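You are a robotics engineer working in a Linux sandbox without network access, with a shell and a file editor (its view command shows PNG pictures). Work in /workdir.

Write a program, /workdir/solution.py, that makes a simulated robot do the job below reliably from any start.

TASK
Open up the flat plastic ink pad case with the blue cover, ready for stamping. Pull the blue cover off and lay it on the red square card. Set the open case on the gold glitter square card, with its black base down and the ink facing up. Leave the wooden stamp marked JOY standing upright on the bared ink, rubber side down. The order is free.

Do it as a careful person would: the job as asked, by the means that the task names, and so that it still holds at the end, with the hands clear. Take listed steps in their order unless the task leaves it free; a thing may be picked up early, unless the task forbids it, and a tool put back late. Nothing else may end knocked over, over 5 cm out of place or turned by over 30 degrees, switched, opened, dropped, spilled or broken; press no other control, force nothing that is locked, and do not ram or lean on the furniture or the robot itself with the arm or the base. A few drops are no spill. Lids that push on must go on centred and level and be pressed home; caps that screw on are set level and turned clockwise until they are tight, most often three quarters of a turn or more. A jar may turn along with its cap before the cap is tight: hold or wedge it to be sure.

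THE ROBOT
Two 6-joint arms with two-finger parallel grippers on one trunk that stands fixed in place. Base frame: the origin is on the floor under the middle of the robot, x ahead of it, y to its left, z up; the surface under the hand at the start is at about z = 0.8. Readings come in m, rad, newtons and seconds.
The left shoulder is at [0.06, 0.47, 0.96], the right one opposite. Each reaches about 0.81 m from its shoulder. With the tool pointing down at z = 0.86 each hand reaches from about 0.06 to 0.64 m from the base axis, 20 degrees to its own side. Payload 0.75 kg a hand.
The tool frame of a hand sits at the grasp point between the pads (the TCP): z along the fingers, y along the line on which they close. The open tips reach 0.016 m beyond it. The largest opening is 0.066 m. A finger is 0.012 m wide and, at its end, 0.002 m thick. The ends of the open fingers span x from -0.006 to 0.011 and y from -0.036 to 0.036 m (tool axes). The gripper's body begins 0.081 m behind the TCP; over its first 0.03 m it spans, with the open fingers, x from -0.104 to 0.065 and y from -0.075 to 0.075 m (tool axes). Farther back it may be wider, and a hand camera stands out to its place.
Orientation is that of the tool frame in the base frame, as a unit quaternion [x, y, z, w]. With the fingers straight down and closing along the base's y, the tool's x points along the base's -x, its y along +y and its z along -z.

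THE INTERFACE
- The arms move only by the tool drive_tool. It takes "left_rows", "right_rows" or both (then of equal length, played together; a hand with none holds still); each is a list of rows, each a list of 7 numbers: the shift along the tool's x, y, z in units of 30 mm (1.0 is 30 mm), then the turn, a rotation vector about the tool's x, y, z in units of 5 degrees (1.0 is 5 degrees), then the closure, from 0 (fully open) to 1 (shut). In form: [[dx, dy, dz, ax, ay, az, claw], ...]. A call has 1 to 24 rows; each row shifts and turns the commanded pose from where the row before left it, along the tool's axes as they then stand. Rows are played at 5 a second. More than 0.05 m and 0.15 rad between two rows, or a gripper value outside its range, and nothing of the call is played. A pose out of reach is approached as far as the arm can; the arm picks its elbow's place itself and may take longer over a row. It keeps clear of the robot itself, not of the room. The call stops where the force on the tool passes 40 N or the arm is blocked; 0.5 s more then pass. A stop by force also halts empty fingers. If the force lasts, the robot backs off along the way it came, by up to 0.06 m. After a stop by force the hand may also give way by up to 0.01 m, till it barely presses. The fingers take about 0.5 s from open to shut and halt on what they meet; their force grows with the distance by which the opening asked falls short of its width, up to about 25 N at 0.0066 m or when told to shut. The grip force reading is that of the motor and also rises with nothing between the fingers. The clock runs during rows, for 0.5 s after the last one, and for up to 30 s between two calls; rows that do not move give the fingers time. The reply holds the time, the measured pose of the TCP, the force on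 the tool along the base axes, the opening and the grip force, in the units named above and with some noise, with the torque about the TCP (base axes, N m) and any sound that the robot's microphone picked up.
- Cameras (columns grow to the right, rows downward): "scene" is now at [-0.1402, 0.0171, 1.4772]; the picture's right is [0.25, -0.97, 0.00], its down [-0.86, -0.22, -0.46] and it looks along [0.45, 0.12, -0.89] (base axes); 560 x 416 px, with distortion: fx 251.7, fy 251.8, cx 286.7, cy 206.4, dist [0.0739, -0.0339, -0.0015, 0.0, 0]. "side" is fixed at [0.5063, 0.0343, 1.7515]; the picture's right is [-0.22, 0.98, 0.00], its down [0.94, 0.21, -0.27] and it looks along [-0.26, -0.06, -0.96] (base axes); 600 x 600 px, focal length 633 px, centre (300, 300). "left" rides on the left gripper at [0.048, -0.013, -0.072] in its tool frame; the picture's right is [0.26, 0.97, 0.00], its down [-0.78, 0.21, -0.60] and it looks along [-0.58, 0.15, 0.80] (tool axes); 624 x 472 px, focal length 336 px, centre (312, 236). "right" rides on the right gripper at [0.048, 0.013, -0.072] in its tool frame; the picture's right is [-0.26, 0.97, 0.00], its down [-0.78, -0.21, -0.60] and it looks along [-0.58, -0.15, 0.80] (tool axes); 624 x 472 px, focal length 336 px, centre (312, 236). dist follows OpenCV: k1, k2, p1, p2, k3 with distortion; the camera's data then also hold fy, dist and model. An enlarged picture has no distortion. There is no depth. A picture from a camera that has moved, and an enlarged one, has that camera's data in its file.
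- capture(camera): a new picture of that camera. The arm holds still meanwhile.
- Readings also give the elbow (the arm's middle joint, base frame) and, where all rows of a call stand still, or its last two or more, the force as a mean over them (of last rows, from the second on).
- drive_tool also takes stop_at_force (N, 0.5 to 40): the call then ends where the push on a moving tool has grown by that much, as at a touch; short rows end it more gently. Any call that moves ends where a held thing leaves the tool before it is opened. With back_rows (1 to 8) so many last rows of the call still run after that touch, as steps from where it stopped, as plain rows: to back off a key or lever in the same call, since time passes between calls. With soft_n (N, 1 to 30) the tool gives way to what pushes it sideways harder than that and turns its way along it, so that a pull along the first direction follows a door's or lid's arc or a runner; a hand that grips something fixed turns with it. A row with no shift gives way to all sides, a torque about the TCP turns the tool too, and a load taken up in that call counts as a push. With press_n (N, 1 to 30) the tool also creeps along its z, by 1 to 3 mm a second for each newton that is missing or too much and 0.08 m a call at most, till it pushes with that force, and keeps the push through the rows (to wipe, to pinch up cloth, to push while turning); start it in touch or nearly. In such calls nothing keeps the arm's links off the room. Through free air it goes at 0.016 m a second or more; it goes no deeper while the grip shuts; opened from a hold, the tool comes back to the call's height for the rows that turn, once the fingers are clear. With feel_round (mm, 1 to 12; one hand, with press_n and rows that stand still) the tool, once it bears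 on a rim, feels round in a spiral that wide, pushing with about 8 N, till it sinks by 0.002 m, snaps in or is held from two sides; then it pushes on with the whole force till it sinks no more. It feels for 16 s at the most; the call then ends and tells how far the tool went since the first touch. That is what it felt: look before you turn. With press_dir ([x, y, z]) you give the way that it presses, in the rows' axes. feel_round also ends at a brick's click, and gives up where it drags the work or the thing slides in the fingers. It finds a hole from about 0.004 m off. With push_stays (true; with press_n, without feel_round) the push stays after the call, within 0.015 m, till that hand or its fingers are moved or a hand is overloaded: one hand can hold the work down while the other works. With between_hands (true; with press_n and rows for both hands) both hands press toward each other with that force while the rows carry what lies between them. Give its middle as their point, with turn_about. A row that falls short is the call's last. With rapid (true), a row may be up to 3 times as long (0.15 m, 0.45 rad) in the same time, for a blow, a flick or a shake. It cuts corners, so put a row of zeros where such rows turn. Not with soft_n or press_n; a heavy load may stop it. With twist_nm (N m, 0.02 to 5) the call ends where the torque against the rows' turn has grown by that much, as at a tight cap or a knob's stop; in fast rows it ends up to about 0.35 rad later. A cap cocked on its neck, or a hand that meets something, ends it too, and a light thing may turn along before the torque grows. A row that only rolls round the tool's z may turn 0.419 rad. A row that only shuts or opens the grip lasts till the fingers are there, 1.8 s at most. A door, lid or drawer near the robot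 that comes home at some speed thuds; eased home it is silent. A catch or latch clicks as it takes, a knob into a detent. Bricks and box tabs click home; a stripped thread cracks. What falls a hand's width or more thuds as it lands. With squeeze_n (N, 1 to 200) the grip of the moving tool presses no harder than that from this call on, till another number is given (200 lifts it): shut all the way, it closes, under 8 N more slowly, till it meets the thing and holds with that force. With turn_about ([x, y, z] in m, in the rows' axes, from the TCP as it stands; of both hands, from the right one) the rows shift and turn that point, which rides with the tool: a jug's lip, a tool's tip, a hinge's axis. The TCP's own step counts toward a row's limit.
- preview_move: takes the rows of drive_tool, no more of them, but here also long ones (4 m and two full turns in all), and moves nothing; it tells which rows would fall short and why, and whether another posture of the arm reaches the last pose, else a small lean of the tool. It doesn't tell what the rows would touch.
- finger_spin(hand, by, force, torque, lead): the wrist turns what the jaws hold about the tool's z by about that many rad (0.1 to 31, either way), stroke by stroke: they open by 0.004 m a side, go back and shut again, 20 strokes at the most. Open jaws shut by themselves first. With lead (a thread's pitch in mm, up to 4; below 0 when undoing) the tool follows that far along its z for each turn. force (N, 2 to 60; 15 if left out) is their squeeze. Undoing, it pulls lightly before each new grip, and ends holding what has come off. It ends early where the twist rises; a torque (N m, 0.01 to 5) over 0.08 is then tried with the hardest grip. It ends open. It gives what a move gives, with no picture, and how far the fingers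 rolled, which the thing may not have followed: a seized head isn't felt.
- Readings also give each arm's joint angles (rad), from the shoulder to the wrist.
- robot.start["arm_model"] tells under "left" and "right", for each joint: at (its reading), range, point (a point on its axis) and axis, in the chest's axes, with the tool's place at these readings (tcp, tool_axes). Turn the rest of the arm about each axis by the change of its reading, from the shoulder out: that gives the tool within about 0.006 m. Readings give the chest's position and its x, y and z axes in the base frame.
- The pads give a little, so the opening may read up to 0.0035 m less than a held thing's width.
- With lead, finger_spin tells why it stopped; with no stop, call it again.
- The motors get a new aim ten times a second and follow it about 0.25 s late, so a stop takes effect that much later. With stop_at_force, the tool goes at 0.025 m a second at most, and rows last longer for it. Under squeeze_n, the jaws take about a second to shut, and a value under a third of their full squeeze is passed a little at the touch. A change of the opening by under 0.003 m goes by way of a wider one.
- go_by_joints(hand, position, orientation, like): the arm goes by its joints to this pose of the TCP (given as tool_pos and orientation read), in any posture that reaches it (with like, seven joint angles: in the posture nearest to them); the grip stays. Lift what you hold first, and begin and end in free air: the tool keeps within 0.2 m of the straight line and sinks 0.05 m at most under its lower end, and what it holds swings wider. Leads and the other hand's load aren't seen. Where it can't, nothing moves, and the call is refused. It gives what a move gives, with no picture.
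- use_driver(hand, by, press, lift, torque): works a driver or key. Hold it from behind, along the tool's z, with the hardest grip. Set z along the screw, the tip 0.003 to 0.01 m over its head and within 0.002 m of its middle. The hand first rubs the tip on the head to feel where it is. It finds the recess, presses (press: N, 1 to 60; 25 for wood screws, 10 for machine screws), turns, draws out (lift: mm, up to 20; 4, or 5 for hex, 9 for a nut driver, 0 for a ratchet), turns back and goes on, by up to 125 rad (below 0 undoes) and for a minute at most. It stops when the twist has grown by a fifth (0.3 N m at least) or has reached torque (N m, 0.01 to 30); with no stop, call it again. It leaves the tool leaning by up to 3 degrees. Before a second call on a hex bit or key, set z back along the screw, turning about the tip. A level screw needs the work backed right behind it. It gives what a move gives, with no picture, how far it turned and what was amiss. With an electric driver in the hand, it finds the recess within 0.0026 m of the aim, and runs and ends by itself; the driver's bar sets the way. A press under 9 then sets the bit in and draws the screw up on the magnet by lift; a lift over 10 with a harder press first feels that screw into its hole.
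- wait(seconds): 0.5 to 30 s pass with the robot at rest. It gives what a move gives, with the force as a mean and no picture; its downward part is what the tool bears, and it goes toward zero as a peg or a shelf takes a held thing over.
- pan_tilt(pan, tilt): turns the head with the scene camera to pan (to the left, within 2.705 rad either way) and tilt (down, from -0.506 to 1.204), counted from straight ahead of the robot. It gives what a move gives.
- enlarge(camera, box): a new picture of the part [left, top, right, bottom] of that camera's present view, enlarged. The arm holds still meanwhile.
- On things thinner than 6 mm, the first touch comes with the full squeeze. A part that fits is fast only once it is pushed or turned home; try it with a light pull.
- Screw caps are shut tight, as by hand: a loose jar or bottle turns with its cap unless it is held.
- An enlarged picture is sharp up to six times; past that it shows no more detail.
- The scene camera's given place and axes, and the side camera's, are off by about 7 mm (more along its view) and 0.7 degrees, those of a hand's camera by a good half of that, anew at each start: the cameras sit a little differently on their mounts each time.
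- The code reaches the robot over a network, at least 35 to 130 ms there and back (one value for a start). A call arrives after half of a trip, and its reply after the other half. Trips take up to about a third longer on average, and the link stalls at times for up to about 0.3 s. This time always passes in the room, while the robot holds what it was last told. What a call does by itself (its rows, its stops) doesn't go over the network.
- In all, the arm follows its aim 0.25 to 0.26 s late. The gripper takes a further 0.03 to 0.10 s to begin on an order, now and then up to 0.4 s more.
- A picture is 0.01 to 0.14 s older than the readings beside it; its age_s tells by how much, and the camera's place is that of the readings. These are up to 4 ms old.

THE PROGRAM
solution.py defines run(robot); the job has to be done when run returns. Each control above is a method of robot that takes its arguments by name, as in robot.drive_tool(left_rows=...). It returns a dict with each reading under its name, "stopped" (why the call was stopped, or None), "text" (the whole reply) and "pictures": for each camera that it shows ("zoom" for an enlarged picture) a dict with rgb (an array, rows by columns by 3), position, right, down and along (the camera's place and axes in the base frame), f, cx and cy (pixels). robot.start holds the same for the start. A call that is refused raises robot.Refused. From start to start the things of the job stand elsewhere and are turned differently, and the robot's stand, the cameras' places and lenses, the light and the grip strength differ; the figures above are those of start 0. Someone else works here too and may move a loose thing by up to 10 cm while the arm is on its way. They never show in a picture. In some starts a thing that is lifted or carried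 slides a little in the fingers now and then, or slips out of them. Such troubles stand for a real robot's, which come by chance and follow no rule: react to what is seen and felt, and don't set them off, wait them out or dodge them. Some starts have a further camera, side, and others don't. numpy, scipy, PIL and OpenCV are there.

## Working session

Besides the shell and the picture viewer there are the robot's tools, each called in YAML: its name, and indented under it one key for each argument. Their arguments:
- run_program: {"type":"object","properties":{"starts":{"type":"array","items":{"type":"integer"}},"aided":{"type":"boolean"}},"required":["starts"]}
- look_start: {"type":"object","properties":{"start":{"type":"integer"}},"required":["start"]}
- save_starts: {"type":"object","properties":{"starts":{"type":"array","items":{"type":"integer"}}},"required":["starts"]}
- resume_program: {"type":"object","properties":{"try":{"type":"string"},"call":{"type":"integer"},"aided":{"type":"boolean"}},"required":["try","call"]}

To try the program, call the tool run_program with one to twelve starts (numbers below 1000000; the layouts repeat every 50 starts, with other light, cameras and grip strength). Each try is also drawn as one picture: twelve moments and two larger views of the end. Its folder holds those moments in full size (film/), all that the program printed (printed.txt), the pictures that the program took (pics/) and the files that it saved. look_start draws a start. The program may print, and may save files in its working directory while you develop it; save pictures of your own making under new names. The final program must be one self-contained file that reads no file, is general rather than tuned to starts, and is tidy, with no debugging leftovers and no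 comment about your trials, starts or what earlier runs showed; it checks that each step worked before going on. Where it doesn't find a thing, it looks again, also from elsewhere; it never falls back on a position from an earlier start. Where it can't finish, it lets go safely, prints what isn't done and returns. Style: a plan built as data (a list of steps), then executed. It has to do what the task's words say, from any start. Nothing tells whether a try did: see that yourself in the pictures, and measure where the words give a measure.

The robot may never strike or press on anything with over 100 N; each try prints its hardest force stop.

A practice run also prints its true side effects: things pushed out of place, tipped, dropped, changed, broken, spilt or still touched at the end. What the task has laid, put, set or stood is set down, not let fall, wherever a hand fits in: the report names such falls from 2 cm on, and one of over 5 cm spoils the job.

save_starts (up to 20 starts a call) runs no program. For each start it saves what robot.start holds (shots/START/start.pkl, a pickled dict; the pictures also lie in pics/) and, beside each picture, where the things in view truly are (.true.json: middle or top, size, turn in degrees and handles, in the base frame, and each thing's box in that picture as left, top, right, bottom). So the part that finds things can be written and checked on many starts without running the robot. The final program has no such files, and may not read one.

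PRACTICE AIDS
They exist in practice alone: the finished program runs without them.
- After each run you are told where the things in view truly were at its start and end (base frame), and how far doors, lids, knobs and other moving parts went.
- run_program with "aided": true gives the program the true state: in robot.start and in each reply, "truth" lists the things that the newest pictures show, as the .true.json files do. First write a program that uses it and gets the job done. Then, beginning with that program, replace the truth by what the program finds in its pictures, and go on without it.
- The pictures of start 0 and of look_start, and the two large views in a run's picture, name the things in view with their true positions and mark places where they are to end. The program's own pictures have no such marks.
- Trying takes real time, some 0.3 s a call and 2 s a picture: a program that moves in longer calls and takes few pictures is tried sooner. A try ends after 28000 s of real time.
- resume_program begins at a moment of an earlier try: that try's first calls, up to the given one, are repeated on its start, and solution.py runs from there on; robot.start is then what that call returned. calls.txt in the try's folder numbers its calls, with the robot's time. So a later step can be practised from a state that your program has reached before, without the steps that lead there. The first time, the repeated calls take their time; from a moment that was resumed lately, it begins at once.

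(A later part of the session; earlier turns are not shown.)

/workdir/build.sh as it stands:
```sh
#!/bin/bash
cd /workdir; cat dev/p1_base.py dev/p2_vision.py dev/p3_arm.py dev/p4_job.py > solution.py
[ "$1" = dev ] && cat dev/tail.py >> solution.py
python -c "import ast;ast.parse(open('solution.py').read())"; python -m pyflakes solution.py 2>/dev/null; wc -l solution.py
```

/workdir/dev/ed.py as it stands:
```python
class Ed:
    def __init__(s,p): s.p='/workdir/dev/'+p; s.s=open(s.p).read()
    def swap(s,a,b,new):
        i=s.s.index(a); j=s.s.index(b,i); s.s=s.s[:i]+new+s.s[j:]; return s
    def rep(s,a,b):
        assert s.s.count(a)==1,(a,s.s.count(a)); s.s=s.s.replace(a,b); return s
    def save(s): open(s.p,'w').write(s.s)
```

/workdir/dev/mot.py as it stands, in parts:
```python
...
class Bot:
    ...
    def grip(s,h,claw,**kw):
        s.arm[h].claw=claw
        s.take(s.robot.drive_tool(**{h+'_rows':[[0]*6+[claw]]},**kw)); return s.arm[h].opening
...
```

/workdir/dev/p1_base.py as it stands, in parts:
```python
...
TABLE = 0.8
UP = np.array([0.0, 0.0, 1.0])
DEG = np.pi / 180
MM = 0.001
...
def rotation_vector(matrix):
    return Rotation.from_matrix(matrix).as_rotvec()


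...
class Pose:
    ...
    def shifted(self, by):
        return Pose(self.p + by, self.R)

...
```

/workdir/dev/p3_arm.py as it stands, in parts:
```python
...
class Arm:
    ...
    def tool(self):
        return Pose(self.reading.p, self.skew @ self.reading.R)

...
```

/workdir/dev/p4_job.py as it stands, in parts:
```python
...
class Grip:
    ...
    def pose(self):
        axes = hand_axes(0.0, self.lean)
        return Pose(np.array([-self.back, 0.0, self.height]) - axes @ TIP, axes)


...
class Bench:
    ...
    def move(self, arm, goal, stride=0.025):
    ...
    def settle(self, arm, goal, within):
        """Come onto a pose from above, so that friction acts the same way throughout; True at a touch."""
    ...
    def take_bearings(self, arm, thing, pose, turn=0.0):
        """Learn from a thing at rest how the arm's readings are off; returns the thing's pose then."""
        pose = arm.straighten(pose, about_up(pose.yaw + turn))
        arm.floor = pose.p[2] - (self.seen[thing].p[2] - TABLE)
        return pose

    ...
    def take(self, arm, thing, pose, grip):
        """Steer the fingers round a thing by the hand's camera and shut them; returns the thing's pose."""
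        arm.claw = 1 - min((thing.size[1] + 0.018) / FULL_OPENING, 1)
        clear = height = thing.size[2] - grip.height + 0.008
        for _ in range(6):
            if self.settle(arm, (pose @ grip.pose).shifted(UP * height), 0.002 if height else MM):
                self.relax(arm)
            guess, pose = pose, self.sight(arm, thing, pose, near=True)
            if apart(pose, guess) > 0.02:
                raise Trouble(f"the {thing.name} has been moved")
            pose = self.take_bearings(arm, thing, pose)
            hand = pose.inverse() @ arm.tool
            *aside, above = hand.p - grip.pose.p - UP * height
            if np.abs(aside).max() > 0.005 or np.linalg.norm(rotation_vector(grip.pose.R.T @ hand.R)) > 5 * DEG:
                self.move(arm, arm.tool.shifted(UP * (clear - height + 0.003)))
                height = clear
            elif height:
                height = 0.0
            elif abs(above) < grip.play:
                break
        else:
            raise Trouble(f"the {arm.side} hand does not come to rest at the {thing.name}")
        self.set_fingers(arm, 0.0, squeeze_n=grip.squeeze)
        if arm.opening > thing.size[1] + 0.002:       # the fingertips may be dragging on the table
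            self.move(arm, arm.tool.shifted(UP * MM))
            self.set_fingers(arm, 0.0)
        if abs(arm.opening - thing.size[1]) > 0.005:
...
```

```bash
cd /workdir && grep -E "^ *[0-9]+ " runs/029_start104/trace.txt | awk '$1>=96 && $1<=124' | cut -c1-120; echo; grep -E "^ *[0-9]+ " runs/029_start104/trace.txt | awk '$1>=142 && $1<=149' | cut -c1-120
```

```text
 96   r  5 rows -> [357.9  69.4 849.2] op 65.8 F [-12.  -18.5   0.3] | other z 913.5 op 66.0 
 97   r  1 rows -> [358.   69.9 846.8] op 65.8 F [-11.2 -17.    1.8] | other z 913.5 op 66.0 
 98   r  1 rows -> [358.3  70.4 846.6] op 65.8 F [-1.5 -2.8  2.5] | other z 913.6 op 66.0 
 99   r  1 rows -> [357.9  70.7 843.6] op 65.8 F [-4.6 -9.3  3.1] | other z 913.6 op 66.0 
100 SEE r closed case [358.7  81.9 802.6] yaw 90.0 tilt [-0.6 -0.3] | off [ 1.  -4.1 -0.6] | true [361, 61, 807] y-92 t0
101   r  1 rows -> [358.9  72.6 848.6] op 65.8 F [-3.9 -6.  -6. ] | other z 913.6 op 66.0 
102   r  1 rows -> [356.4  67.4 841.9] op 65.8 F [12.4 21.4 -4.4] | other z 913.7 op 66.0 
103 SEE r closed case [358.   81.6 803.2] yaw 90.1 tilt [ 0.1 -0. ] | off [-0.3 -0.1  0.7] | true [361, 61, 807] y-92 t0
104   r  3 rows -> [355.7  67.9 817.2] op 65.8 F [1.4 3.2 5.2] | other z 913.8 op 66.0 
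105   r  1 rows -> [356.2  67.3 815.9] op 65.3 F [3.3 8.8 9.5] | other z 913.9 op 66.0 
106   r  1 rows -> [356.3  67.4 815.8] op 65.0 F [ 4.2  7.2 11.4] | other z 913.9 op 66.0 
107   r  1 rows -> [356.4  67.4 815.8] op 64.8 F [ 3.2  4.9 13. ] | other z 914.0 op 66.0 
108   r  1 rows -> [356.4  67.5 816. ] op 65.5 F [-3.7 -6.9  0.3] | other z 914.1 op 66.0 
109 SEE r closed case [357.9  79.  802.8] yaw 90.1 tilt [-0.1 -0. ] | off [-0.1 -2.6 -0.4] | true [361, 61, 807] y-92 t0
110   r  2 rows -> [357.2  68.5 845.8] op 65.8 F [ 1.8  0.4 -8.6] | other z 914.1 op 66.0 
111   r  1 rows -> [355.4  64.2 845.8] op 65.8 F [12.4 21.4 -3.4] | other z 914.1 op 66.0 
112   r  1 rows -> [354.7  63.6 842.2] op 65.8 F [ -6.8 -10.2   2.2] | other z 914.2 op 66.0 
113 SEE r closed case [357.7  81.8 803.3] yaw 90.1 tilt [0.1 0.1] | off [-0.2  2.8  0.5] | true [361, 61, 807] y-92 t0
114   r  3 rows -> [356.7  67.  820.2] op 65.8 F [-7.4 -9.8  4.3] | other z 914.3 op 66.0 
115   r  1 rows -> [357.8  67.1 818.1] op 65.8 F [-5.3 -7.7  3.8] | other z 914.4 op 66.0 
116   r  1 rows -> [358.9  67.6 818. ] op 65.8 F [1.5 2.7 4.8] | other z 914.4 op 66.0 
117   r  1 rows -> [359.2  67.7 816.2] op 65.8 F [-2.5 -3.7  7.2] | other z 914.5 op 66.0 
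118   r  1 rows -> [359.4  67.6 816. ] op 66.0 F [ 7.   8.1 11.1] | other z 914.6 op 66.0 
119   r  1 rows -> [359.4  67.6 816. ] op 66.0 F [ 6.5  6.7 12.2] | other z 914.6 op 66.0 
120   r  1 rows -> [359.4  67.5 816.1] op 66.0 F [ 3.1  2.9 -0.4] | other z 914.9 op 66.0 
121 SEE r closed case [357.9  78.9 803.1] yaw 90.2 tilt [ 0. -0.] | off [ 0.1 -2.9 -0.2] | true [361, 61, 807] y-92 t0
122   r  2 rows -> [359.4  66.5 846.6] op 65.8 F [-0.6 -2.3 -8.1] | other z 915.0 op 66.0 
123   r  1 rows -> [359.1  63.9 848.5] op 65.8 F [ 6.7  9.9 -6.3] | other z 915.0 op 66.0 
124   r  1 rows -> [358.2  62.  843.8] op 65.8 F [13.  19.7 -4.2] | other z 915.1 op 66.0 

142   r  3 rows -> [354.7  67.3 816.3] op 65.8 F [3.2 4.6 4.8] | other z 912.7 op 66.0 
143   r  1 rows -> [355.5  66.5 816.4] op 65.8 F [ 6.9 11.3 -4.8] | other z 912.8 op 66.0 
144   r  1 rows -> [355.6  66.8 816.4] op 66.0 F [ -6.4 -10.9   8.4] | other z 912.8 op 66.0 
145   r  1 rows -> [355.7  66.8 816.3] op 66.0 F [ -7.9 -14.   10.6] | other z 912.9 op 66.0 
146   r  1 rows -> [355.7  66.8 816.4] op 66.0 F [ -4.  -10.7   2.1] | other z 912.9 op 66.0 
147 SEE r closed case [357.8  79.  803. ] yaw 90.4 tilt [-0.1  0. ] | off [-0.2 -2.7 -0.1] | true [361, 61, 807] y-92 t0
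148   r  3 rows -> [354.6  68.7 816.7] op 51.8 F [1.8 1.9 0.6] | other z 913.1 op 66.0 
149   r  1 rows -> [355.2  70.7 816.5] op 51.8 F [-2.7 -7.2  7.6] | other z 913.2 op 66.0 
```

```bash
cd /workdir/dev && python - <<'E'
from ed import Ed
e=Ed('p4_job.py')
e.rep("if self.settle(arm, (pose @ grip.pose).shifted(UP * height), 0.002 if height else MM):","if self.settle(arm, pose @ grip.pose.shifted(UP * height), 0.002 if height else MM):")
e.rep('''            *aside, above = hand.p - grip.pose.p - UP * height
            if np.abs(aside).max() > 0.005 or np.linalg.norm(rotation_vector(grip.pose.R.T @ hand.R)) > 5 * DEG:
                self.move(arm, arm.tool.shifted(UP * (clear - height + 0.003)))
''','''            along, across, above = np.abs(hand.p - grip.pose.p - UP * height)
            if along > 0.007 or across > 0.005 or np.linalg.norm(rotation_vector(grip.pose.R.T @ hand.R)) > 5 * DEG:
                self.move(arm, arm.tool.shifted(pose.R[:, 2] * (clear - height + 0.003)))
''')
e.rep("elif abs(above) < grip.play:","elif above < grip.play:")
e.save()
E
cd ..; ./build.sh dev; grep -n -E "^ *(14[5-9]|15[0-2])\b" runs/029_start106/calls.txt | cut -c1-100
```

```text
1182 solution.py
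145:145 178.0 s drive_tool
146:146 180.6 s drive_tool
147:147 181.6 s pan_tilt
148:148 181.6 s capture
149:149 181.7 s enlarge
150:150 181.7 s enlarge
151:151 181.8 s enlarge
152:152 195.0 s drive_tool
```

resume_program:
  try: "029_start106"
  call: 146
  aided: true

```text
start 106: the program ran to its end; ended at 297 s after 104 calls; force stops 0; side effects: none; picture: runs/030_start106/film.png
truly, at the start (base frame, m): blue ink pad middle [0.42, 0.07, 0.807], turned -90.0 degrees; red square card middle [0.385, 0.193, 0.8], turned -109.0 degrees; gold glitter card middle [0.295, -0.109, 0.8], turned -54.0 degrees; joy stamp middle [0.307, -0.222, 0.813], turned 103.0 degrees; blue ink pad lid middle [0.42, 0.07, 0.812], turned -90.0 degrees; teal sparkle pen middle [0.477, -0.315, 0.806], turned 92.0 degrees; teal pen cap middle [0.479, -0.37, 0.806], turned 92.0 degrees; silver sparkle pen middle [0.514, -0.318, 0.806], turned 95.0 degrees; silver pen cap middle [0.519, -0.374, 0.806], turned 95.0 degrees; gold sparkle pen middle [0.551, -0.322, 0.806], turned 98.0 degrees; gold pen cap middle [0.558, -0.377, 0.806], turned 98.0 degrees; wax picker middle [0.585, -0.297, 0.804], turned -3.0 degrees; medium snowflake die middle [0.495, -0.475, 0.8], turned -90.0 degrees; small acrylic block middle [0.562, 0.042, 0.809], turned -75.0 degrees; medium silver snowflake middle [0.577, 0.052, 0.804], turned -88.0 degrees; glue nozzle middle [0.617, 0.062, 0.816], turned -5.0 degrees
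truly, at the end (base frame, m): blue ink pad middle [0.293, -0.106, 0.807], turned -53.0 degrees; red square card middle [0.385, 0.193, 0.8], turned -109.0 degrees; gold glitter card middle [0.295, -0.108, 0.8], turned -54.0 degrees; joy stamp middle [0.293, -0.105, 0.827], turned 127.0 degrees; teal sparkle pen middle [0.477, -0.315, 0.806], turned 92.0 degrees; teal pen cap middle [0.479, -0.37, 0.806], turned 92.0 degrees; large acrylic block middle [0.505, 0.325, 0.806], turned -82.0 degrees; silver sparkle pen middle [0.514, -0.318, 0.806], turned 95.0 degrees; silver pen cap middle [0.519, -0.374, 0.806], turned 95.0 degrees; blue ink pad lid middle [0.384, 0.191, 0.806], turned -109.0 degrees; gold sparkle pen middle [0.551, -0.322, 0.806], turned 98.0 degrees; gold pen cap middle [0.558, -0.377, 0.806], turned 98.0 degrees; medium snowflake die middle [0.495, -0.475, 0.8], turned -90.0 degrees; white background card middle [0.52, 0.45, 0.8], turned -94.0 degrees; wax picker middle [0.585, -0.297, 0.804], turned -3.0 degrees; cream note card middle [0.605, 0.325, 0.8], turned -87.0 degrees
Step: stand the JOY stamp on the ink
Step: stand the JOY stamp on the ink
Trouble: stopped in row 3 (right hand): the held thing left the tool; the commanded pose is now the measured one; the JOY stamp has left the right hand
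Step: stand the JOY stamp on the ink
All done.
RESULT blue ink pad lid [-1. -2.  6.] yaw 0 tilt 0
RESULT blue ink pad [-2.  2.  7.] yaw 1 tilt 0
RESULT joy stamp [ 0.  1. 20.] yaw 0 tilt 0
```

```bash
cd /workdir && grep -E "^ *[0-9]+ " runs/030_start106/trace.txt | grep -v -E "HEAD (red|gold|blue)" | grep -E "SEE|HEAD|Step|Trouble|op [0-3]" | cut -c1-140 | head -42
```

```text
  9 HEAD JOY stamp [268.3 -61.2 800. ] yaw 116.9 tilt [-0.  0.] | true [258, -74, 821] y107 t22
  9 HEAD open case [305.1 -96.  800. ] yaw 126.9 tilt [0. 0.] | true [295, -107, 807] y-53 t0
  9 Step: stand the JOY stamp on the ink
 11 SEE r JOY stamp None | off None | true [258, -74, 821] y107 t22
 13 SEE r JOY stamp [250.6 -67.6 806.5] yaw 106.3 tilt [1.  5.9] | off [-17.7  -6.3   6.5] | true [258, -74, 821] y107 t22
 15 SEE r JOY stamp [256.8 -72.6 810.6] yaw 108.9 tilt [-8.4 13.2] | off [ 6.2 -5.   4.2] | true [258, -74, 821] y107 t22
 18 SEE r JOY stamp [255.8 -75.5 809.4] yaw 109.6 tilt [-9.1 15.6] | off [-1.  -3.  -1.3] | true [258, -74, 821] y107 t22
 20 SEE r JOY stamp [255.8 -76.6 809.3] yaw 109.6 tilt [-9.3 16.3] | off [-0.  -1.1 -0.1] | true [258, -74, 821] y107 t22
 21   r  3 rows -> [253.4 -78.9 831.5] op 29.1 F [-4.2 -9.1  3.2] | other z 1035.9 op 66.1 
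 22   r  4 rows -> [252.2 -80.2 864.8] op 29.1 F [-1.2  0.6 -9. ] | other z 1035.8 op 66.1 
 23 SEE r JOY stamp [251.2 -79.6 842.6] yaw 109.9 tilt [-7.4 18.1] | off [-3.3 -1.6  0.1] | true [254, -76, 854] y107 t22
 24   r  9 rows -> [272.3 -50.6 865.3] op 29.1 F [ -9.7 -11.5   0.3] | other z 1035.7 op 66.1 
 25 SEE r JOY stamp [266.4 -44.9 844.8] yaw 127.2 tilt [-1.   0.8] | off [-0.1 -0.4  0.1] | true [267, -47, 854] y126 t3
 26 SEE r open case [ 294.6 -103.1  800.3] yaw 129.6 tilt [-0. -0.] | off [-10.5  -7.2  -8.9] | true [294, -108, 807] y-52 t0
 27   r  1 rows -> [258.7 -60.3 859.7] op 29.1 F [10.6 14.5 -4.8] | other z 1035.7 op 66.1 
 28 SEE r JOY stamp [252.2 -55.3 839.4] yaw 129.6 tilt [0.2 1. ] | off [ 0.3 -0.4 -0. ] | true [253, -57, 848] y128 t1
 29 SEE r open case [289.6 -99.1 809.3] yaw 129.0 tilt [0. 0.] | off [-5.  4.  0.] | true [294, -108, 807] y-52 t0
 30   r  4 rows -> [ 293.7 -106.6  861.3] op 29.1 F [11.8 12.1 -4.9] | other z 1035.6 op 66.1 
 31 SEE r JOY stamp [ 286.7 -101.6  841.1] yaw 129.4 tilt [0.7 0.8] | off [-0.4 -0.1  0. ] | true [287, -104, 850] y128 t1
 32   r  1 rows -> [ 295.5 -106.5  848.6] op 29.1 F [1.2 2.5 5.8] | other z 1035.5 op 66.1 
 33   r  1 rows -> [ 295.1 -103.4  845.6] op 29.1 F [ -7.4 -12.2   2.8] | other z 1035.5 op 66.1 
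 34   r  1 rows -> [ 294.6 -105.1  840.9] op 29.1 F [1.1 2.6 5.4] | other z 1035.5 op 66.1 
 35   r  1 rows -> [ 296.4 -103.8  838.2] op 29.1 F [ -8.9 -10.2   4.1] | other z 1035.2 op 66.1 
 36   r  1 rows -> [ 297.4 -103.   837.2] op 29.1 F [ 3.9  4.4 10.6] | other z 1035.2 op 66.1 
 37   r  1 rows -> [ 297.5 -102.9  837.2] op 29.1 F [ 0.3 -0.3 11.9] | other z 1035.2 op 66.1 
 38   r  1 rows -> [ 297.8 -102.2  837. ] op 29.1 F [ 0.7 -2.6 15.3] | other z 1035.2 op 66.1 
 39   r  1 rows -> [ 298.1 -101.5  837.4] op 29.1 F [-2.5 -2.7  2.2] | other z 1035.1 op 66.1 
 47 HEAD JOY stamp [300.6 -87.  813.5] yaw 127.8 tilt [-0. -0.] | true [291, -98, 827] y128 t0
 47 HEAD open case [306.3 -95.9 800. ] yaw 127.1 tilt [-0.  0.] | true [295, -106, 807] y-53 t0
 47 Step: stand the JOY stamp on the ink
 49 SEE r JOY stamp [288.8 -90.8 817.5] yaw 129.3 tilt [ 2.2 -2.1] | off [5.9 2.5 4. ] | true [291, -98, 827] y128 t0
 52 SEE r JOY stamp [292.  -94.8 817.6] yaw 127.3 tilt [-0.1  1.1] | off [-0.  -0.9  0.3] | true [291, -98, 827] y128 t0
 55 SEE r JOY stamp [291.5 -95.2 817.2] yaw 127.4 tilt [-0.4  0.2] | off [-0.4 -1.3 -0.5] | true [291, -98, 827] y128 t0
 56   r  3 rows -> [295.  -98.1 839.4] op 29.4 F [-8.7 -8.7  1. ] | other z 1034.3 op 66.1 
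 57   r  3 rows -> [294.5 -97.9 861.7] op 30.2 F [ 0.5  0.6 -9.1] | other z 1034.3 op 66.1 
 58 SEE r JOY stamp [289.8 -95.5 839.5] yaw 128.3 tilt [1.4 1.4] | off [-0.9 -0.6  0. ] | true [290, -98, 840] y129 t3
 59   r  4 rows -> [283.6 -84.5 862.5] op 0.0 F [ 2.4  3.8 -1. ] | other z 1034.3 op 66.1 t: 250.3
 59 Trouble: stopped in row 3 (right hand): the held thing left the tool; the commanded pose is now the measured one; the JOY stamp has left
 60   r  1 rows -> [283.1 -84.9 862.7] op 0.0 F [ 7.6  7.5 -4.5] | other z 1034.4 op 66.1 
 68 HEAD JOY stamp [299.6 -85.5 813.5] yaw 128.9 tilt [-0.  0.] | true [290, -96, 827] y129 t0
 68 HEAD open case [303.9 -96.8 800. ] yaw 127.3 tilt [ 0. -0.] | true [293, -107, 807] y-53 t0
 68 Step: stand the JOY stamp on the ink
```

```bash
cd /workdir/dev && python - <<'E'
from ed import Ed
e=Ed('p4_job.py')
e.rep('''        arm.floor = pose.p[2] - (self.seen[thing].p[2] - TABLE)
''','''        lowest = pose.p[2] - np.abs(pose.R[2, :2]) @ thing.size[:2] / 2       # it may lean on something
        arm.floor = lowest - (self.seen[thing].p[2] - TABLE)
''')
e.save()
E
cd ..; ./build.sh dev
```

```text
1183 solution.py
```

run_program:
  starts: [110,111,112,113,114,115,117,119,156,168]
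  aided: true

```text
start 110: the program ran to its end; ended at 217 s after 177 calls; force stops 0; side effects: none; picture: runs/031_start110/film.png
truly, at the start (base frame, m): blue ink pad middle [0.47, 0.02, 0.807], turned -90.0 degrees; red square card middle [0.38, 0.19, 0.8], turned -29.0 degrees; gold glitter card middle [0.405, -0.108, 0.8], turned -79.0 degrees; joy stamp middle [0.358, -0.284, 0.813], turned -105.0 degrees; blue ink pad lid middle [0.47, 0.02, 0.812], turned -90.0 degrees; small acrylic block middle [0.612, -0.008, 0.809], turned -75.0 degrees; teal sparkle pen middle [0.527, -0.365, 0.806], turned 92.0 degrees; medium silver snowflake middle [0.627, 0.002, 0.804], turned -88.0 degrees; large acrylic block middle [0.555, 0.275, 0.806], turned -82.0 degrees; silver sparkle pen middle [0.564, -0.368, 0.806], turned 95.0 degrees; teal pen cap middle [0.529, -0.42, 0.806], turned 92.0 degrees; glue nozzle middle [0.667, 0.012, 0.816], turned -5.0 degrees; fine-tip glue bottle middle [0.664, -0.028, 0.816], turned -5.0 degrees; small silver snowflake middle [0.669, 0.033, 0.804], turned -67.0 degrees; white card panel middle [0.668, -0.005, 0.804], turned -129.0 degrees; gold sparkle pen middle [0.601, -0.372, 0.806], turned 98.0 degrees
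truly, at the end (base frame, m): blue ink pad middle [0.407, -0.11, 0.807], turned -82.0 degrees; red square card middle [0.38, 0.19, 0.8], turned -29.0 degrees; gold glitter card middle [0.403, -0.108, 0.8], turned -79.0 degrees; joy stamp middle [0.407, -0.111, 0.827], turned -82.0 degrees; teal sparkle pen middle [0.527, -0.365, 0.806], turned 92.0 degrees; blue ink pad lid middle [0.382, 0.188, 0.806], turned -118.0 degrees; teal pen cap middle [0.529, -0.42, 0.806], turned 92.0 degrees; silver sparkle pen middle [0.564, -0.368, 0.806], turned 95.0 degrees; large acrylic block middle [0.555, 0.275, 0.806], turned -82.0 degrees; silver pen cap middle [0.569, -0.424, 0.806], turned 95.0 degrees; white background card middle [0.57, 0.4, 0.8], turned -94.0 degrees; gold sparkle pen middle [0.601, -0.372, 0.806], turned 98.0 degrees; red stopper pin middle [0.598, -0.245, 0.802], turned -165.0 degrees; gold pen cap middle [0.608, -0.427, 0.806], turned 98.0 degrees; wax picker middle [0.635, -0.347, 0.804], turned -3.0 degrees; medium snowflake die middle [0.545, -0.525, 0.8], turned -90.0 degrees
Step: bring the closed case within reach of both hands
Step: pull the blue cover off
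Step: lay the cover on the red card
Step: set the open case on the gold card
Trouble: the open case has been moved
Step: set the open case on the gold card
Step: stand the JOY stamp on the ink
All done.
RESULT blue ink pad lid [ 2. -2.  6.] yaw 1 tilt 0
RESULT blue ink pad [ 4. -2.  7.] yaw -3 tilt 0
RESULT joy stamp [ 0. -1. 20.] yaw 0 tilt 0

start 111: the program ran to its end; ended at 212 s after 172 calls; force stops 0; side effects: none; picture: runs/031_start111/film.png
truly, at the start (base frame, m): blue ink pad middle [0.47, 0.12, 0.807], turned -90.0 degrees; red square card middle [0.346, 0.274, 0.8], turned -42.0 degrees; gold glitter card middle [0.467, -0.097, 0.8], turned 8.0 degrees; joy stamp middle [0.358, -0.058, 0.813], turned 8.0 degrees; blue ink pad lid middle [0.47, 0.12, 0.812], turned -90.0 degrees; small acrylic block middle [0.612, 0.092, 0.809], turned -75.0 degrees; medium silver snowflake middle [0.627, 0.102, 0.804], turned -88.0 degrees; glue nozzle middle [0.667, 0.112, 0.816], turned -5.0 degrees; fine-tip glue bottle middle [0.664, 0.072, 0.816], turned -5.0 degrees; small silver snowflake middle [0.669, 0.133, 0.804], turned -67.0 degrees; large acrylic block middle [0.555, 0.375, 0.806], turned -82.0 degrees; white card panel middle [0.668, 0.095, 0.804], turned -129.0 degrees; grid paper pad middle [0.674, 0.089, 0.802], turned -90.0 degrees; large silver snowflake middle [0.684, 0.066, 0.804], turned -33.0 degrees; cream note card middle [0.655, 0.375, 0.8], turned -87.0 degrees; teal sparkle pen middle [0.527, -0.265, 0.806], turned 92.0 degrees
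truly, at the end (base frame, m): blue ink pad middle [0.468, -0.098, 0.807], turned -81.0 degrees; red square card middle [0.349, 0.271, 0.8], turned -43.0 degrees; gold glitter card middle [0.467, -0.097, 0.8], turned 8.0 degrees; joy stamp middle [0.468, -0.095, 0.827], turned -80.0 degrees; blue ink pad lid middle [0.345, 0.271, 0.806], turned -132.0 degrees; teal pen cap middle [0.529, -0.32, 0.806], turned 92.0 degrees; large acrylic block middle [0.555, 0.375, 0.806], turned -82.0 degrees; teal sparkle pen middle [0.527, -0.265, 0.806], turned 92.0 degrees; silver pen cap middle [0.569, -0.324, 0.806], turned 95.0 degrees; medium snowflake die middle [0.545, -0.425, 0.8], turned -90.0 degrees; silver sparkle pen middle [0.564, -0.268, 0.806], turned 95.0 degrees; gold pen cap middle [0.608, -0.327, 0.806], turned 98.0 degrees; gold sparkle pen middle [0.601, -0.272, 0.806], turned 98.0 degrees; white background card middle [0.57, 0.5, 0.8], turned -94.0 degrees; wax picker middle [0.635, -0.247, 0.804], turned -3.0 degrees; cream note card middle [0.655, 0.375, 0.8], turned -87.0 degrees
Step: bring the closed case within reach of both hands
Step: pull the blue cover off
Step: lay the cover on the red card
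Step: set the open case on the gold card
Step: stand the JOY stamp on the ink
All done.
RESULT blue ink pad lid [-4.  0.  6.] yaw 1 tilt 0
RESULT blue ink pad [ 1. -1.  7.] yaw 1 tilt 0
RESULT joy stamp [ 0.  3. 20.] yaw 1 tilt 0

start 112: the program ran to its end; ended at 229 s after 169 calls; force stops 0; side effects: none; picture: runs/031_start112/film.png
truly, at the start (base frame, m): blue ink pad middle [0.42, 0.07, 0.807], turned -90.0 degrees; red square card middle [0.391, 0.248, 0.8], turned -125.0 degrees; gold glitter card middle [0.369, -0.055, 0.8], turned -40.0 degrees; joy stamp middle [0.339, -0.16, 0.813], turned -151.0 degrees; blue ink pad lid middle [0.42, 0.07, 0.812], turned -90.0 degrees; teal sparkle pen middle [0.477, -0.315, 0.806], turned 92.0 degrees; silver sparkle pen middle [0.514, -0.318, 0.806], turned 95.0 degrees; teal pen cap middle [0.479, -0.37, 0.806], turned 92.0 degrees; gold sparkle pen middle [0.551, -0.322, 0.806], turned 98.0 degrees; silver pen cap middle [0.519, -0.374, 0.806], turned 95.0 degrees; wax picker middle [0.585, -0.297, 0.804], turned -3.0 degrees; gold pen cap middle [0.558, -0.377, 0.806], turned 98.0 degrees; small acrylic block middle [0.562, 0.042, 0.809], turned -75.0 degrees; medium snowflake die middle [0.495, -0.475, 0.8], turned -90.0 degrees; medium silver snowflake middle [0.577, 0.052, 0.804], turned -88.0 degrees; large acrylic block middle [0.505, 0.325, 0.806], turned -82.0 degrees
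truly, at the end (base frame, m): blue ink pad middle [0.368, -0.053, 0.807], turned -42.0 degrees; red square card middle [0.391, 0.248, 0.8], turned -125.0 degrees; gold glitter card middle [0.367, -0.057, 0.8], turned -40.0 degrees; joy stamp middle [0.369, -0.052, 0.827], turned 138.0 degrees; teal sparkle pen middle [0.477, -0.315, 0.806], turned 92.0 degrees; blue ink pad lid middle [0.39, 0.248, 0.806], turned -125.0 degrees; teal pen cap middle [0.479, -0.37, 0.806], turned 92.0 degrees; large acrylic block middle [0.505, 0.325, 0.806], turned -82.0 degrees; silver sparkle pen middle [0.514, -0.318, 0.806], turned 95.0 degrees; silver pen cap middle [0.519, -0.374, 0.806], turned 95.0 degrees; gold sparkle pen middle [0.551, -0.322, 0.806], turned 98.0 degrees; gold pen cap middle [0.558, -0.377, 0.806], turned 98.0 degrees; medium snowflake die middle [0.495, -0.475, 0.8], turned -90.0 degrees; white background card middle [0.52, 0.45, 0.8], turned -94.0 degrees; wax picker middle [0.585, -0.297, 0.804], turned -3.0 degrees; cream note card middle [0.605, 0.325, 0.8], turned -87.0 degrees
Step: bring the closed case within reach of both hands
Step: pull the blue cover off
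Step: lay the cover on the red card
Step: set the open case on the gold card
Trouble: the open case has been moved
Step: set the open case on the gold card
Step: stand the JOY stamp on the ink
All done.
RESULT blue ink pad lid [-1.  0.  6.] yaw 0 tilt 0
RESULT blue ink pad [1. 4. 7.] yaw -2 tilt 0
RESULT joy stamp [ 1.  1. 20.] yaw 0 tilt 0

start 113: the program ran to its end; ended at 203 s after 164 calls; force stops 0; side effects: none; picture: runs/031_start113/film.png
truly, at the start (base frame, m): blue ink pad middle [0.47, 0.07, 0.807], turned -90.0 degrees; red square card middle [0.392, 0.265, 0.8], turned -5.0 degrees; gold glitter card middle [0.333, -0.076, 0.8], turned -84.0 degrees; joy stamp middle [0.442, -0.28, 0.813], turned -139.0 degrees; blue ink pad lid middle [0.47, 0.07, 0.812], turned -90.0 degrees; teal sparkle pen middle [0.527, -0.314, 0.806], turned 92.0 degrees; silver sparkle pen middle [0.564, -0.318, 0.806], turned 95.0 degrees; teal pen cap middle [0.529, -0.37, 0.806], turned 92.0 degrees; small acrylic block middle [0.612, 0.042, 0.809], turned -75.0 degrees; gold sparkle pen middle [0.601, -0.322, 0.806], turned 98.0 degrees; silver pen cap middle [0.569, -0.374, 0.806], turned 95.0 degrees; medium silver snowflake middle [0.627, 0.053, 0.804], turned -88.0 degrees
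truly, at the end (base frame, m): blue ink pad middle [0.333, -0.071, 0.807], turned -84.0 degrees; red square card middle [0.392, 0.265, 0.8], turned -5.0 degrees; gold glitter card middle [0.333, -0.076, 0.8], turned -84.0 degrees; joy stamp middle [0.332, -0.072, 0.827], turned -83.0 degrees; blue ink pad lid middle [0.392, 0.264, 0.806], turned -95.0 degrees; teal sparkle pen middle [0.527, -0.314, 0.806], turned 92.0 degrees; teal pen cap middle [0.529, -0.37, 0.806], turned 92.0 degrees; silver sparkle pen middle [0.564, -0.318, 0.806], turned 95.0 degrees; large acrylic block middle [0.555, 0.325, 0.806], turned -82.0 degrees; silver pen cap middle [0.569, -0.374, 0.806], turned 95.0 degrees; gold sparkle pen middle [0.601, -0.322, 0.806], turned 98.0 degrees; medium snowflake die middle [0.545, -0.475, 0.8], turned -90.0 degrees; gold pen cap middle [0.608, -0.377, 0.806], turned 98.0 degrees; white background card middle [0.57, 0.45, 0.8], turned -94.0 degrees; wax picker middle [0.635, -0.297, 0.804], turned -3.0 degrees; cream note card middle [0.655, 0.325, 0.8], turned -87.0 degrees
Step: bring the closed case within reach of both hands
Step: pull the blue cover off
Step: lay the cover on the red card
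Step: set the open case on the gold card
Step: stand the JOY stamp on the ink
All done.
RESULT blue ink pad lid [ 0. -1.  6.] yaw 0 tilt 0
RESULT blue ink pad [0. 5. 7.] yaw 0 tilt 0
RESULT joy stamp [-1. -1. 20.] yaw 1 tilt 0

start 114: the program ran to its end; ended at 194 s after 162 calls; force stops 0; side effects: none; picture: runs/031_start114/film.png
truly, at the start (base frame, m): blue ink pad middle [0.42, 0.07, 0.807], turned -90.0 degrees; red square card middle [0.396, 0.251, 0.8], turned -76.0 degrees; gold glitter card middle [0.277, -0.028, 0.8], turned -142.0 degrees; joy stamp middle [0.443, -0.155, 0.813], turned -98.0 degrees; teal sparkle pen middle [0.477, -0.315, 0.806], turned 92.0 degrees; blue ink pad lid middle [0.42, 0.07, 0.812], turned -90.0 degrees; silver sparkle pen middle [0.514, -0.318, 0.806], turned 95.0 degrees; gold sparkle pen middle [0.551, -0.322, 0.806], turned 98.0 degrees; teal pen cap middle [0.479, -0.37, 0.806], turned 92.0 degrees; wax picker middle [0.585, -0.297, 0.804], turned -3.0 degrees; silver pen cap middle [0.519, -0.374, 0.806], turned 95.0 degrees; gold pen cap middle [0.558, -0.377, 0.806], turned 98.0 degrees; small acrylic block middle [0.562, 0.042, 0.809], turned -75.0 degrees; fine-tip glue bottle middle [0.614, 0.022, 0.816], turned -5.0 degrees; medium silver snowflake middle [0.577, 0.052, 0.804], turned -88.0 degrees; large acrylic block middle [0.505, 0.325, 0.806], turned -82.0 degrees
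truly, at the end (base frame, m): blue ink pad middle [0.277, -0.025, 0.807], turned -51.0 degrees; red square card middle [0.396, 0.251, 0.8], turned -76.0 degrees; gold glitter card middle [0.277, -0.028, 0.8], turned -142.0 degrees; joy stamp middle [0.28, -0.024, 0.827], turned -52.0 degrees; teal sparkle pen middle [0.477, -0.315, 0.806], turned 92.0 degrees; blue ink pad lid middle [0.399, 0.249, 0.806], turned -75.0 degrees; teal pen cap middle [0.479, -0.37, 0.806], turned 92.0 degrees; silver sparkle pen middle [0.514, -0.318, 0.806], turned 95.0 degrees; large acrylic block middle [0.505, 0.325, 0.806], turned -82.0 degrees; silver pen cap middle [0.519, -0.374, 0.806], turned 95.0 degrees; gold sparkle pen middle [0.551, -0.322, 0.806], turned 98.0 degrees; gold pen cap middle [0.558, -0.377, 0.806], turned 98.0 degrees; medium snowflake die middle [0.495, -0.475, 0.8], turned -90.0 degrees; white background card middle [0.52, 0.45, 0.8], turned -94.0 degrees; wax picker middle [0.585, -0.297, 0.804], turned -3.0 degrees; red stopper pin middle [0.548, -0.195, 0.802], turned -165.0 degrees
Step: bring the closed case within reach of both hands
Step: pull the blue cover off
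Step: lay the cover on the red card
Step: set the open case on the gold card
Step: stand the JOY stamp on the ink
All done.
RESULT blue ink pad lid [ 3. -2.  6.] yaw 1 tilt 0
RESULT blue ink pad [0. 3. 7.] yaw 1 tilt 0
RESULT joy stamp [ 3.  1. 20.] yaw -1 tilt 0

start 115: the program ran to its end; ended at 238 s after 186 calls; force stops 0; side effects: none; picture: runs/031_start115/film.png
truly, at the start (base frame, m): blue ink pad middle [0.42, 0.07, 0.807], turned -90.0 degrees; red square card middle [0.374, 0.21, 0.8], turned -142.0 degrees; gold glitter card middle [0.357, -0.046, 0.8], turned 103.0 degrees; joy stamp middle [0.387, -0.207, 0.813], turned 9.0 degrees; blue ink pad lid middle [0.42, 0.07, 0.812], turned -90.0 degrees; teal sparkle pen middle [0.477, -0.315, 0.806], turned 92.0 degrees; silver sparkle pen middle [0.514, -0.318, 0.806], turned 95.0 degrees; teal pen cap middle [0.479, -0.37, 0.806], turned 92.0 degrees; gold sparkle pen middle [0.551, -0.322, 0.806], turned 98.0 degrees; silver pen cap middle [0.519, -0.374, 0.806], turned 95.0 degrees; small acrylic block middle [0.562, 0.042, 0.809], turned -75.0 degrees; wax picker middle [0.585, -0.297, 0.804], turned -3.0 degrees; gold pen cap middle [0.558, -0.377, 0.806], turned 98.0 degrees; medium silver snowflake middle [0.577, 0.052, 0.804], turned -88.0 degrees; glue nozzle middle [0.617, 0.062, 0.816], turned -5.0 degrees; medium snowflake die middle [0.495, -0.475, 0.8], turned -90.0 degrees
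truly, at the end (base frame, m): blue ink pad middle [0.363, -0.04, 0.807], turned -79.0 degrees; red square card middle [0.374, 0.21, 0.8], turned -142.0 degrees; gold glitter card middle [0.357, -0.046, 0.8], turned 103.0 degrees; joy stamp middle [0.364, -0.042, 0.827], turned -80.0 degrees; teal sparkle pen middle [0.477, -0.315, 0.806], turned 92.0 degrees; large acrylic block middle [0.505, 0.325, 0.806], turned -82.0 degrees; blue ink pad lid middle [0.378, 0.213, 0.806], turned -51.0 degrees; teal pen cap middle [0.479, -0.37, 0.806], turned 92.0 degrees; silver sparkle pen middle [0.514, -0.318, 0.806], turned 95.0 degrees; silver pen cap middle [0.519, -0.374, 0.806], turned 95.0 degrees; gold sparkle pen middle [0.551, -0.322, 0.806], turned 98.0 degrees; white background card middle [0.52, 0.45, 0.8], turned -94.0 degrees; gold pen cap middle [0.558, -0.377, 0.806], turned 98.0 degrees; medium snowflake die middle [0.495, -0.475, 0.8], turned -90.0 degrees; wax picker middle [0.585, -0.297, 0.804], turned -3.0 degrees; red stopper pin middle [0.548, -0.195, 0.802], turned -165.0 degrees
Step: bring the closed case within reach of both hands
Step: pull the blue cover off
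Step: lay the cover on the red card
Step: set the open case on the gold card
Step: stand the JOY stamp on the ink
Trouble: the right hand does not see the JOY stamp
Step: stand the JOY stamp on the ink
All done.
RESULT blue ink pad lid [4. 3. 6.] yaw 1 tilt 0
RESULT blue ink pad [6. 6. 7.] yaw -2 tilt 0
RESULT joy stamp [ 1. -2. 20.] yaw -1 tilt 0

start 117: the program ran to its end; ended at 210 s after 173 calls; force stops 0; side effects: none; picture: runs/031_start117/film.png
truly, at the start (base frame, m): blue ink pad middle [0.42, 0.07, 0.807], turned -90.0 degrees; red square card middle [0.395, 0.253, 0.8], turned -46.0 degrees; gold glitter card middle [0.326, -0.015, 0.8], turned -157.0 degrees; joy stamp middle [0.355, -0.123, 0.813], turned -41.0 degrees; blue ink pad lid middle [0.42, 0.07, 0.812], turned -90.0 degrees; teal sparkle pen middle [0.477, -0.315, 0.806], turned 92.0 degrees; silver sparkle pen middle [0.514, -0.318, 0.806], turned 95.0 degrees; small acrylic block middle [0.562, 0.042, 0.809], turned -75.0 degrees; large acrylic block middle [0.505, 0.325, 0.806], turned -82.0 degrees; medium silver snowflake middle [0.577, 0.052, 0.804], turned -88.0 degrees; gold sparkle pen middle [0.551, -0.322, 0.806], turned 98.0 degrees; teal pen cap middle [0.479, -0.37, 0.806], turned 92.0 degrees; glue nozzle middle [0.617, 0.062, 0.816], turned -5.0 degrees; small silver snowflake middle [0.619, 0.083, 0.804], turned -67.0 degrees; wax picker middle [0.585, -0.297, 0.804], turned -3.0 degrees; fine-tip glue bottle middle [0.614, 0.022, 0.816], turned -5.0 degrees
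truly, at the end (base frame, m): blue ink pad middle [0.323, -0.017, 0.807], turned -66.0 degrees; red square card middle [0.394, 0.25, 0.8], turned -46.0 degrees; gold glitter card middle [0.326, -0.015, 0.8], turned -157.0 degrees; joy stamp middle [0.32, -0.019, 0.827], turned -64.0 degrees; blue ink pad lid middle [0.392, 0.256, 0.806], turned -46.0 degrees; teal sparkle pen middle [0.477, -0.315, 0.806], turned 92.0 degrees; teal pen cap middle [0.479, -0.37, 0.806], turned 92.0 degrees; large acrylic block middle [0.505, 0.325, 0.806], turned -82.0 degrees; silver sparkle pen middle [0.514, -0.318, 0.806], turned 95.0 degrees; silver pen cap middle [0.519, -0.374, 0.806], turned 95.0 degrees; gold sparkle pen middle [0.551, -0.322, 0.806], turned 98.0 degrees; gold pen cap middle [0.558, -0.377, 0.806], turned 98.0 degrees; medium snowflake die middle [0.495, -0.475, 0.8], turned -90.0 degrees; white background card middle [0.52, 0.45, 0.8], turned -94.0 degrees; wax picker middle [0.585, -0.297, 0.804], turned -3.0 degrees; cream note card middle [0.605, 0.325, 0.8], turned -87.0 degrees
Step: pull the blue cover off
Step: lay the cover on the red card
Step: set the open case on the gold card
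Trouble: stopped in row 3 (right hand): the held thing left the tool; the commanded pose is now the measured one; the open case has left the right hand
Step: set the open case on the gold card
Trouble: the open case has been moved
Step: set the open case on the gold card
Step: stand the JOY stamp on the ink
All done.
RESULT blue ink pad lid [-2.  6.  6.] yaw 0 tilt 0
RESULT blue ink pad [-3. -2.  7.] yaw 1 tilt 0
RESULT joy stamp [-3. -2. 20.] yaw 2 tilt 0

start 119: the program ran to its end; ended at 351 s after 227 calls; force stops 0; side effects: none; picture: runs/031_start119/film.png
truly, at the start (base frame, m): blue ink pad middle [0.42, 0.07, 0.807], turned -90.0 degrees; red square card middle [0.394, 0.347, 0.8], turned -157.0 degrees; gold glitter card middle [0.383, -0.032, 0.8], turned 100.0 degrees; joy stamp middle [0.297, -0.127, 0.813], turned -167.0 degrees; blue ink pad lid middle [0.42, 0.07, 0.812], turned -90.0 degrees; small acrylic block middle [0.562, 0.042, 0.809], turned -75.0 degrees; large acrylic block middle [0.505, 0.325, 0.806], turned -82.0 degrees; medium silver snowflake middle [0.577, 0.053, 0.804], turned -88.0 degrees; teal sparkle pen middle [0.477, -0.314, 0.806], turned 92.0 degrees; silver sparkle pen middle [0.514, -0.318, 0.806], turned 95.0 degrees; glue nozzle middle [0.617, 0.062, 0.816], turned -5.0 degrees; small silver snowflake middle [0.619, 0.083, 0.804], turned -67.0 degrees; fine-tip glue bottle middle [0.614, 0.022, 0.816], turned -5.0 degrees; white card panel middle [0.618, 0.045, 0.804], turned -129.0 degrees; teal pen cap middle [0.479, -0.37, 0.806], turned 92.0 degrees; grid paper pad middle [0.624, 0.039, 0.802], turned -90.0 degrees
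truly, at the end (base frame, m): blue ink pad middle [0.385, -0.03, 0.807], turned -82.0 degrees; red square card middle [0.394, 0.347, 0.8], turned -157.0 degrees; gold glitter card middle [0.381, -0.032, 0.8], turned 100.0 degrees; joy stamp middle [0.383, -0.028, 0.827], turned 97.0 degrees; blue ink pad lid middle [0.394, 0.346, 0.806], turned -67.0 degrees; teal sparkle pen middle [0.477, -0.314, 0.806], turned 92.0 degrees; teal pen cap middle [0.479, -0.37, 0.806], turned 92.0 degrees; large acrylic block middle [0.505, 0.325, 0.806], turned -82.0 degrees; silver sparkle pen middle [0.514, -0.318, 0.806], turned 95.0 degrees; silver pen cap middle [0.519, -0.374, 0.806], turned 95.0 degrees; gold sparkle pen middle [0.551, -0.322, 0.806], turned 98.0 degrees; gold pen cap middle [0.558, -0.377, 0.806], turned 98.0 degrees; white background card middle [0.52, 0.45, 0.8], turned -94.0 degrees; medium snowflake die middle [0.495, -0.475, 0.8], turned -90.0 degrees; wax picker middle [0.585, -0.297, 0.804], turned -3.0 degrees; red stopper pin middle [0.548, -0.195, 0.802], turned -165.0 degrees
truly, parts that move: die press crank turns from 0 (shut) to 1440 (open) degrees: 0 at the start, 0 to 0 on the way, 0 at the end; die press bed slides from 0 (shut) to 220 (open) mm: 0 at the start, 0 to 0 on the way, 0 at the end
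Step: bring the closed case within reach of both hands
Step: pull the blue cover off
Step: lay the cover on the red card
Step: set the open case on the gold card
Step: stand the JOY stamp on the ink
Trouble: the JOY stamp has been moved
Step: stand the JOY stamp on the ink
Trouble: stopped in row 13 (right hand): the held thing left the tool; the commanded pose is now the measured one; the JOY stamp has left the right hand
Step: stand the JOY stamp on the ink
All done.
RESULT blue ink pad lid [ 0. -1.  6.] yaw 0 tilt 0
RESULT blue ink pad [4. 2. 7.] yaw -2 tilt 0
RESULT joy stamp [-2.  2. 20.] yaw -1 tilt 0

start 156: the program ran to its end; ended at 224 s after 179 calls; force stops 0; side effects: none; picture: runs/031_start156/film.png
truly, at the start (base frame, m): blue ink pad middle [0.42, 0.07, 0.807], turned -90.0 degrees; red square card middle [0.385, 0.193, 0.8], turned -109.0 degrees; gold glitter card middle [0.295, -0.109, 0.8], turned -54.0 degrees; joy stamp middle [0.307, -0.222, 0.813], turned 103.0 degrees; blue ink pad lid middle [0.42, 0.07, 0.812], turned -90.0 degrees; teal sparkle pen middle [0.477, -0.315, 0.806], turned 92.0 degrees; teal pen cap middle [0.479, -0.37, 0.806], turned 92.0 degrees; small acrylic block middle [0.562, 0.042, 0.809], turned -75.0 degrees; silver sparkle pen middle [0.514, -0.318, 0.806], turned 95.0 degrees; silver pen cap middle [0.519, -0.374, 0.806], turned 95.0 degrees; medium silver snowflake middle [0.577, 0.052, 0.804], turned -88.0 degrees; gold sparkle pen middle [0.551, -0.322, 0.806], turned 98.0 degrees; gold pen cap middle [0.558, -0.377, 0.806], turned 98.0 degrees; fine-tip glue bottle middle [0.614, 0.022, 0.816], turned -5.0 degrees; glue nozzle middle [0.617, 0.062, 0.816], turned -5.0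 degrees; medium snowflake die middle [0.495, -0.475, 0.8], turned -90.0 degrees
truly, at the end (base frame, m): blue ink pad middle [0.294, -0.106, 0.807], turned -54.0 degrees; red square card middle [0.385, 0.193, 0.8], turned -109.0 degrees; gold glitter card middle [0.295, -0.109, 0.8], turned -54.0 degrees; joy stamp middle [0.294, -0.106, 0.827], turned 126.0 degrees; teal sparkle pen middle [0.477, -0.315, 0.806], turned 92.0 degrees; teal pen cap middle [0.479, -0.37, 0.806], turned 92.0 degrees; silver sparkle pen middle [0.514, -0.318, 0.806], turned 95.0 degrees; large acrylic block middle [0.505, 0.325, 0.806], turned -82.0 degrees; silver pen cap middle [0.519, -0.374, 0.806], turned 95.0 degrees; blue ink pad lid middle [0.385, 0.191, 0.806], turned -109.0 degrees; gold sparkle pen middle [0.551, -0.322, 0.806], turned 98.0 degrees; gold pen cap middle [0.558, -0.377, 0.806], turned 98.0 degrees; medium snowflake die middle [0.495, -0.475, 0.8], turned -90.0 degrees; white background card middle [0.52, 0.45, 0.8], turned -94.0 degrees; wax picker middle [0.585, -0.297, 0.804], turned -3.0 degrees; red stopper pin middle [0.548, -0.195, 0.802], turned -165.0 degrees
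truly, parts that move: die press crank turns from 0 (shut) to 1440 (open) degrees: 0 at the start, 0 to 0 on the way, 0 at the end
Step: bring the closed case within reach of both hands
Step: pull the blue cover off
Step: lay the cover on the red card
Step: set the open case on the gold card
Step: stand the JOY stamp on the ink
Trouble: the JOY stamp has been moved
Step: stand the JOY stamp on the ink
All done.
RESULT blue ink pad lid [ 0. -2.  6.] yaw 0 tilt 0
RESULT blue ink pad [-1.  3.  7.] yaw 0 tilt 0
RESULT joy stamp [ 0.  0. 20.] yaw 0 tilt 0

start 168: the program ran to its end; ended at 341 s after 271 calls; force stops 0; side effects: none; picture: runs/031_start168/film.png
truly, at the start (base frame, m): blue ink pad middle [0.42, 0.07, 0.807], turned -90.0 degrees; red square card middle [0.344, 0.261, 0.8], turned -23.0 degrees; gold glitter card middle [0.36, -0.043, 0.8], turned 163.0 degrees; joy stamp middle [0.394, -0.154, 0.813], turned 94.0 degrees; blue ink pad lid middle [0.42, 0.07, 0.812], turned -90.0 degrees; small acrylic block middle [0.562, 0.042, 0.809], turned -75.0 degrees; medium silver snowflake middle [0.577, 0.052, 0.804], turned -88.0 degrees; glue nozzle middle [0.617, 0.062, 0.816], turned -5.0 degrees; fine-tip glue bottle middle [0.614, 0.022, 0.816], turned -5.0 degrees; small silver snowflake middle [0.619, 0.083, 0.804], turned -67.0 degrees; teal sparkle pen middle [0.477, -0.315, 0.806], turned 92.0 degrees; large acrylic block middle [0.505, 0.325, 0.806], turned -82.0 degrees; white card panel middle [0.618, 0.045, 0.804], turned -129.0 degrees; grid paper pad middle [0.624, 0.039, 0.802], turned -90.0 degrees; silver sparkle pen middle [0.514, -0.318, 0.806], turned 95.0 degrees; large silver snowflake middle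 [0.634, 0.016, 0.804], turned -33.0 degrees
truly, at the end (base frame, m): blue ink pad middle [0.366, -0.039, 0.807], turned -107.0 degrees; red square card middle [0.344, 0.261, 0.8], turned -23.0 degrees; gold glitter card middle [0.361, -0.043, 0.8], turned 164.0 degrees; joy stamp middle [0.367, -0.042, 0.827], turned 72.0 degrees; teal sparkle pen middle [0.477, -0.315, 0.806], turned 92.0 degrees; blue ink pad lid middle [0.344, 0.259, 0.806], turned -112.0 degrees; teal pen cap middle [0.479, -0.37, 0.806], turned 92.0 degrees; silver sparkle pen middle [0.514, -0.318, 0.806], turned 95.0 degrees; large acrylic block middle [0.505, 0.325, 0.806], turned -82.0 degrees; silver pen cap middle [0.519, -0.374, 0.806], turned 95.0 degrees; gold sparkle pen middle [0.551, -0.322, 0.806], turned 98.0 degrees; gold pen cap middle [0.558, -0.377, 0.806], turned 98.0 degrees; medium snowflake die middle [0.495, -0.475, 0.8], turned -90.0 degrees; white background card middle [0.52, 0.45, 0.8], turned -94.0 degrees; wax picker middle [0.585, -0.297, 0.804], turned -3.0 degrees; red stopper pin middle [0.548, -0.195, 0.802], turned -165.0 degrees
Step: pull the blue cover off
Trouble: stopped in row 1 (left hand): the held thing left the tool; the commanded pose is now the measured one; the closed case has left the left hand
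Step: bring the closed case within reach of both hands
Trouble: stopped in row 6 (left hand): the held thing left the tool; the commanded pose is now the measured one; the closed case has left the left hand
Step: pull the blue cover off
Step: lay the cover on the red card
Step: set the open case on the gold card
Trouble: the open case has been moved
Step: set the open case on the gold card
Trouble: the open case has left the left hand
Step: set the open case on the gold card
Step: stand the JOY stamp on the ink
Trouble: stopped in row 8 (right hand): the held thing left the tool; the commanded pose is now the measured one; the JOY stamp has left the right hand
Step: stand the JOY stamp on the ink
All done.
RESULT blue ink pad lid [ 0. -2.  6.] yaw 1 tilt 0
RESULT blue ink pad [5. 4. 7.] yaw -1 tilt 0
RESULT joy stamp [ 1. -3. 20.] yaw -1 tilt 0
```

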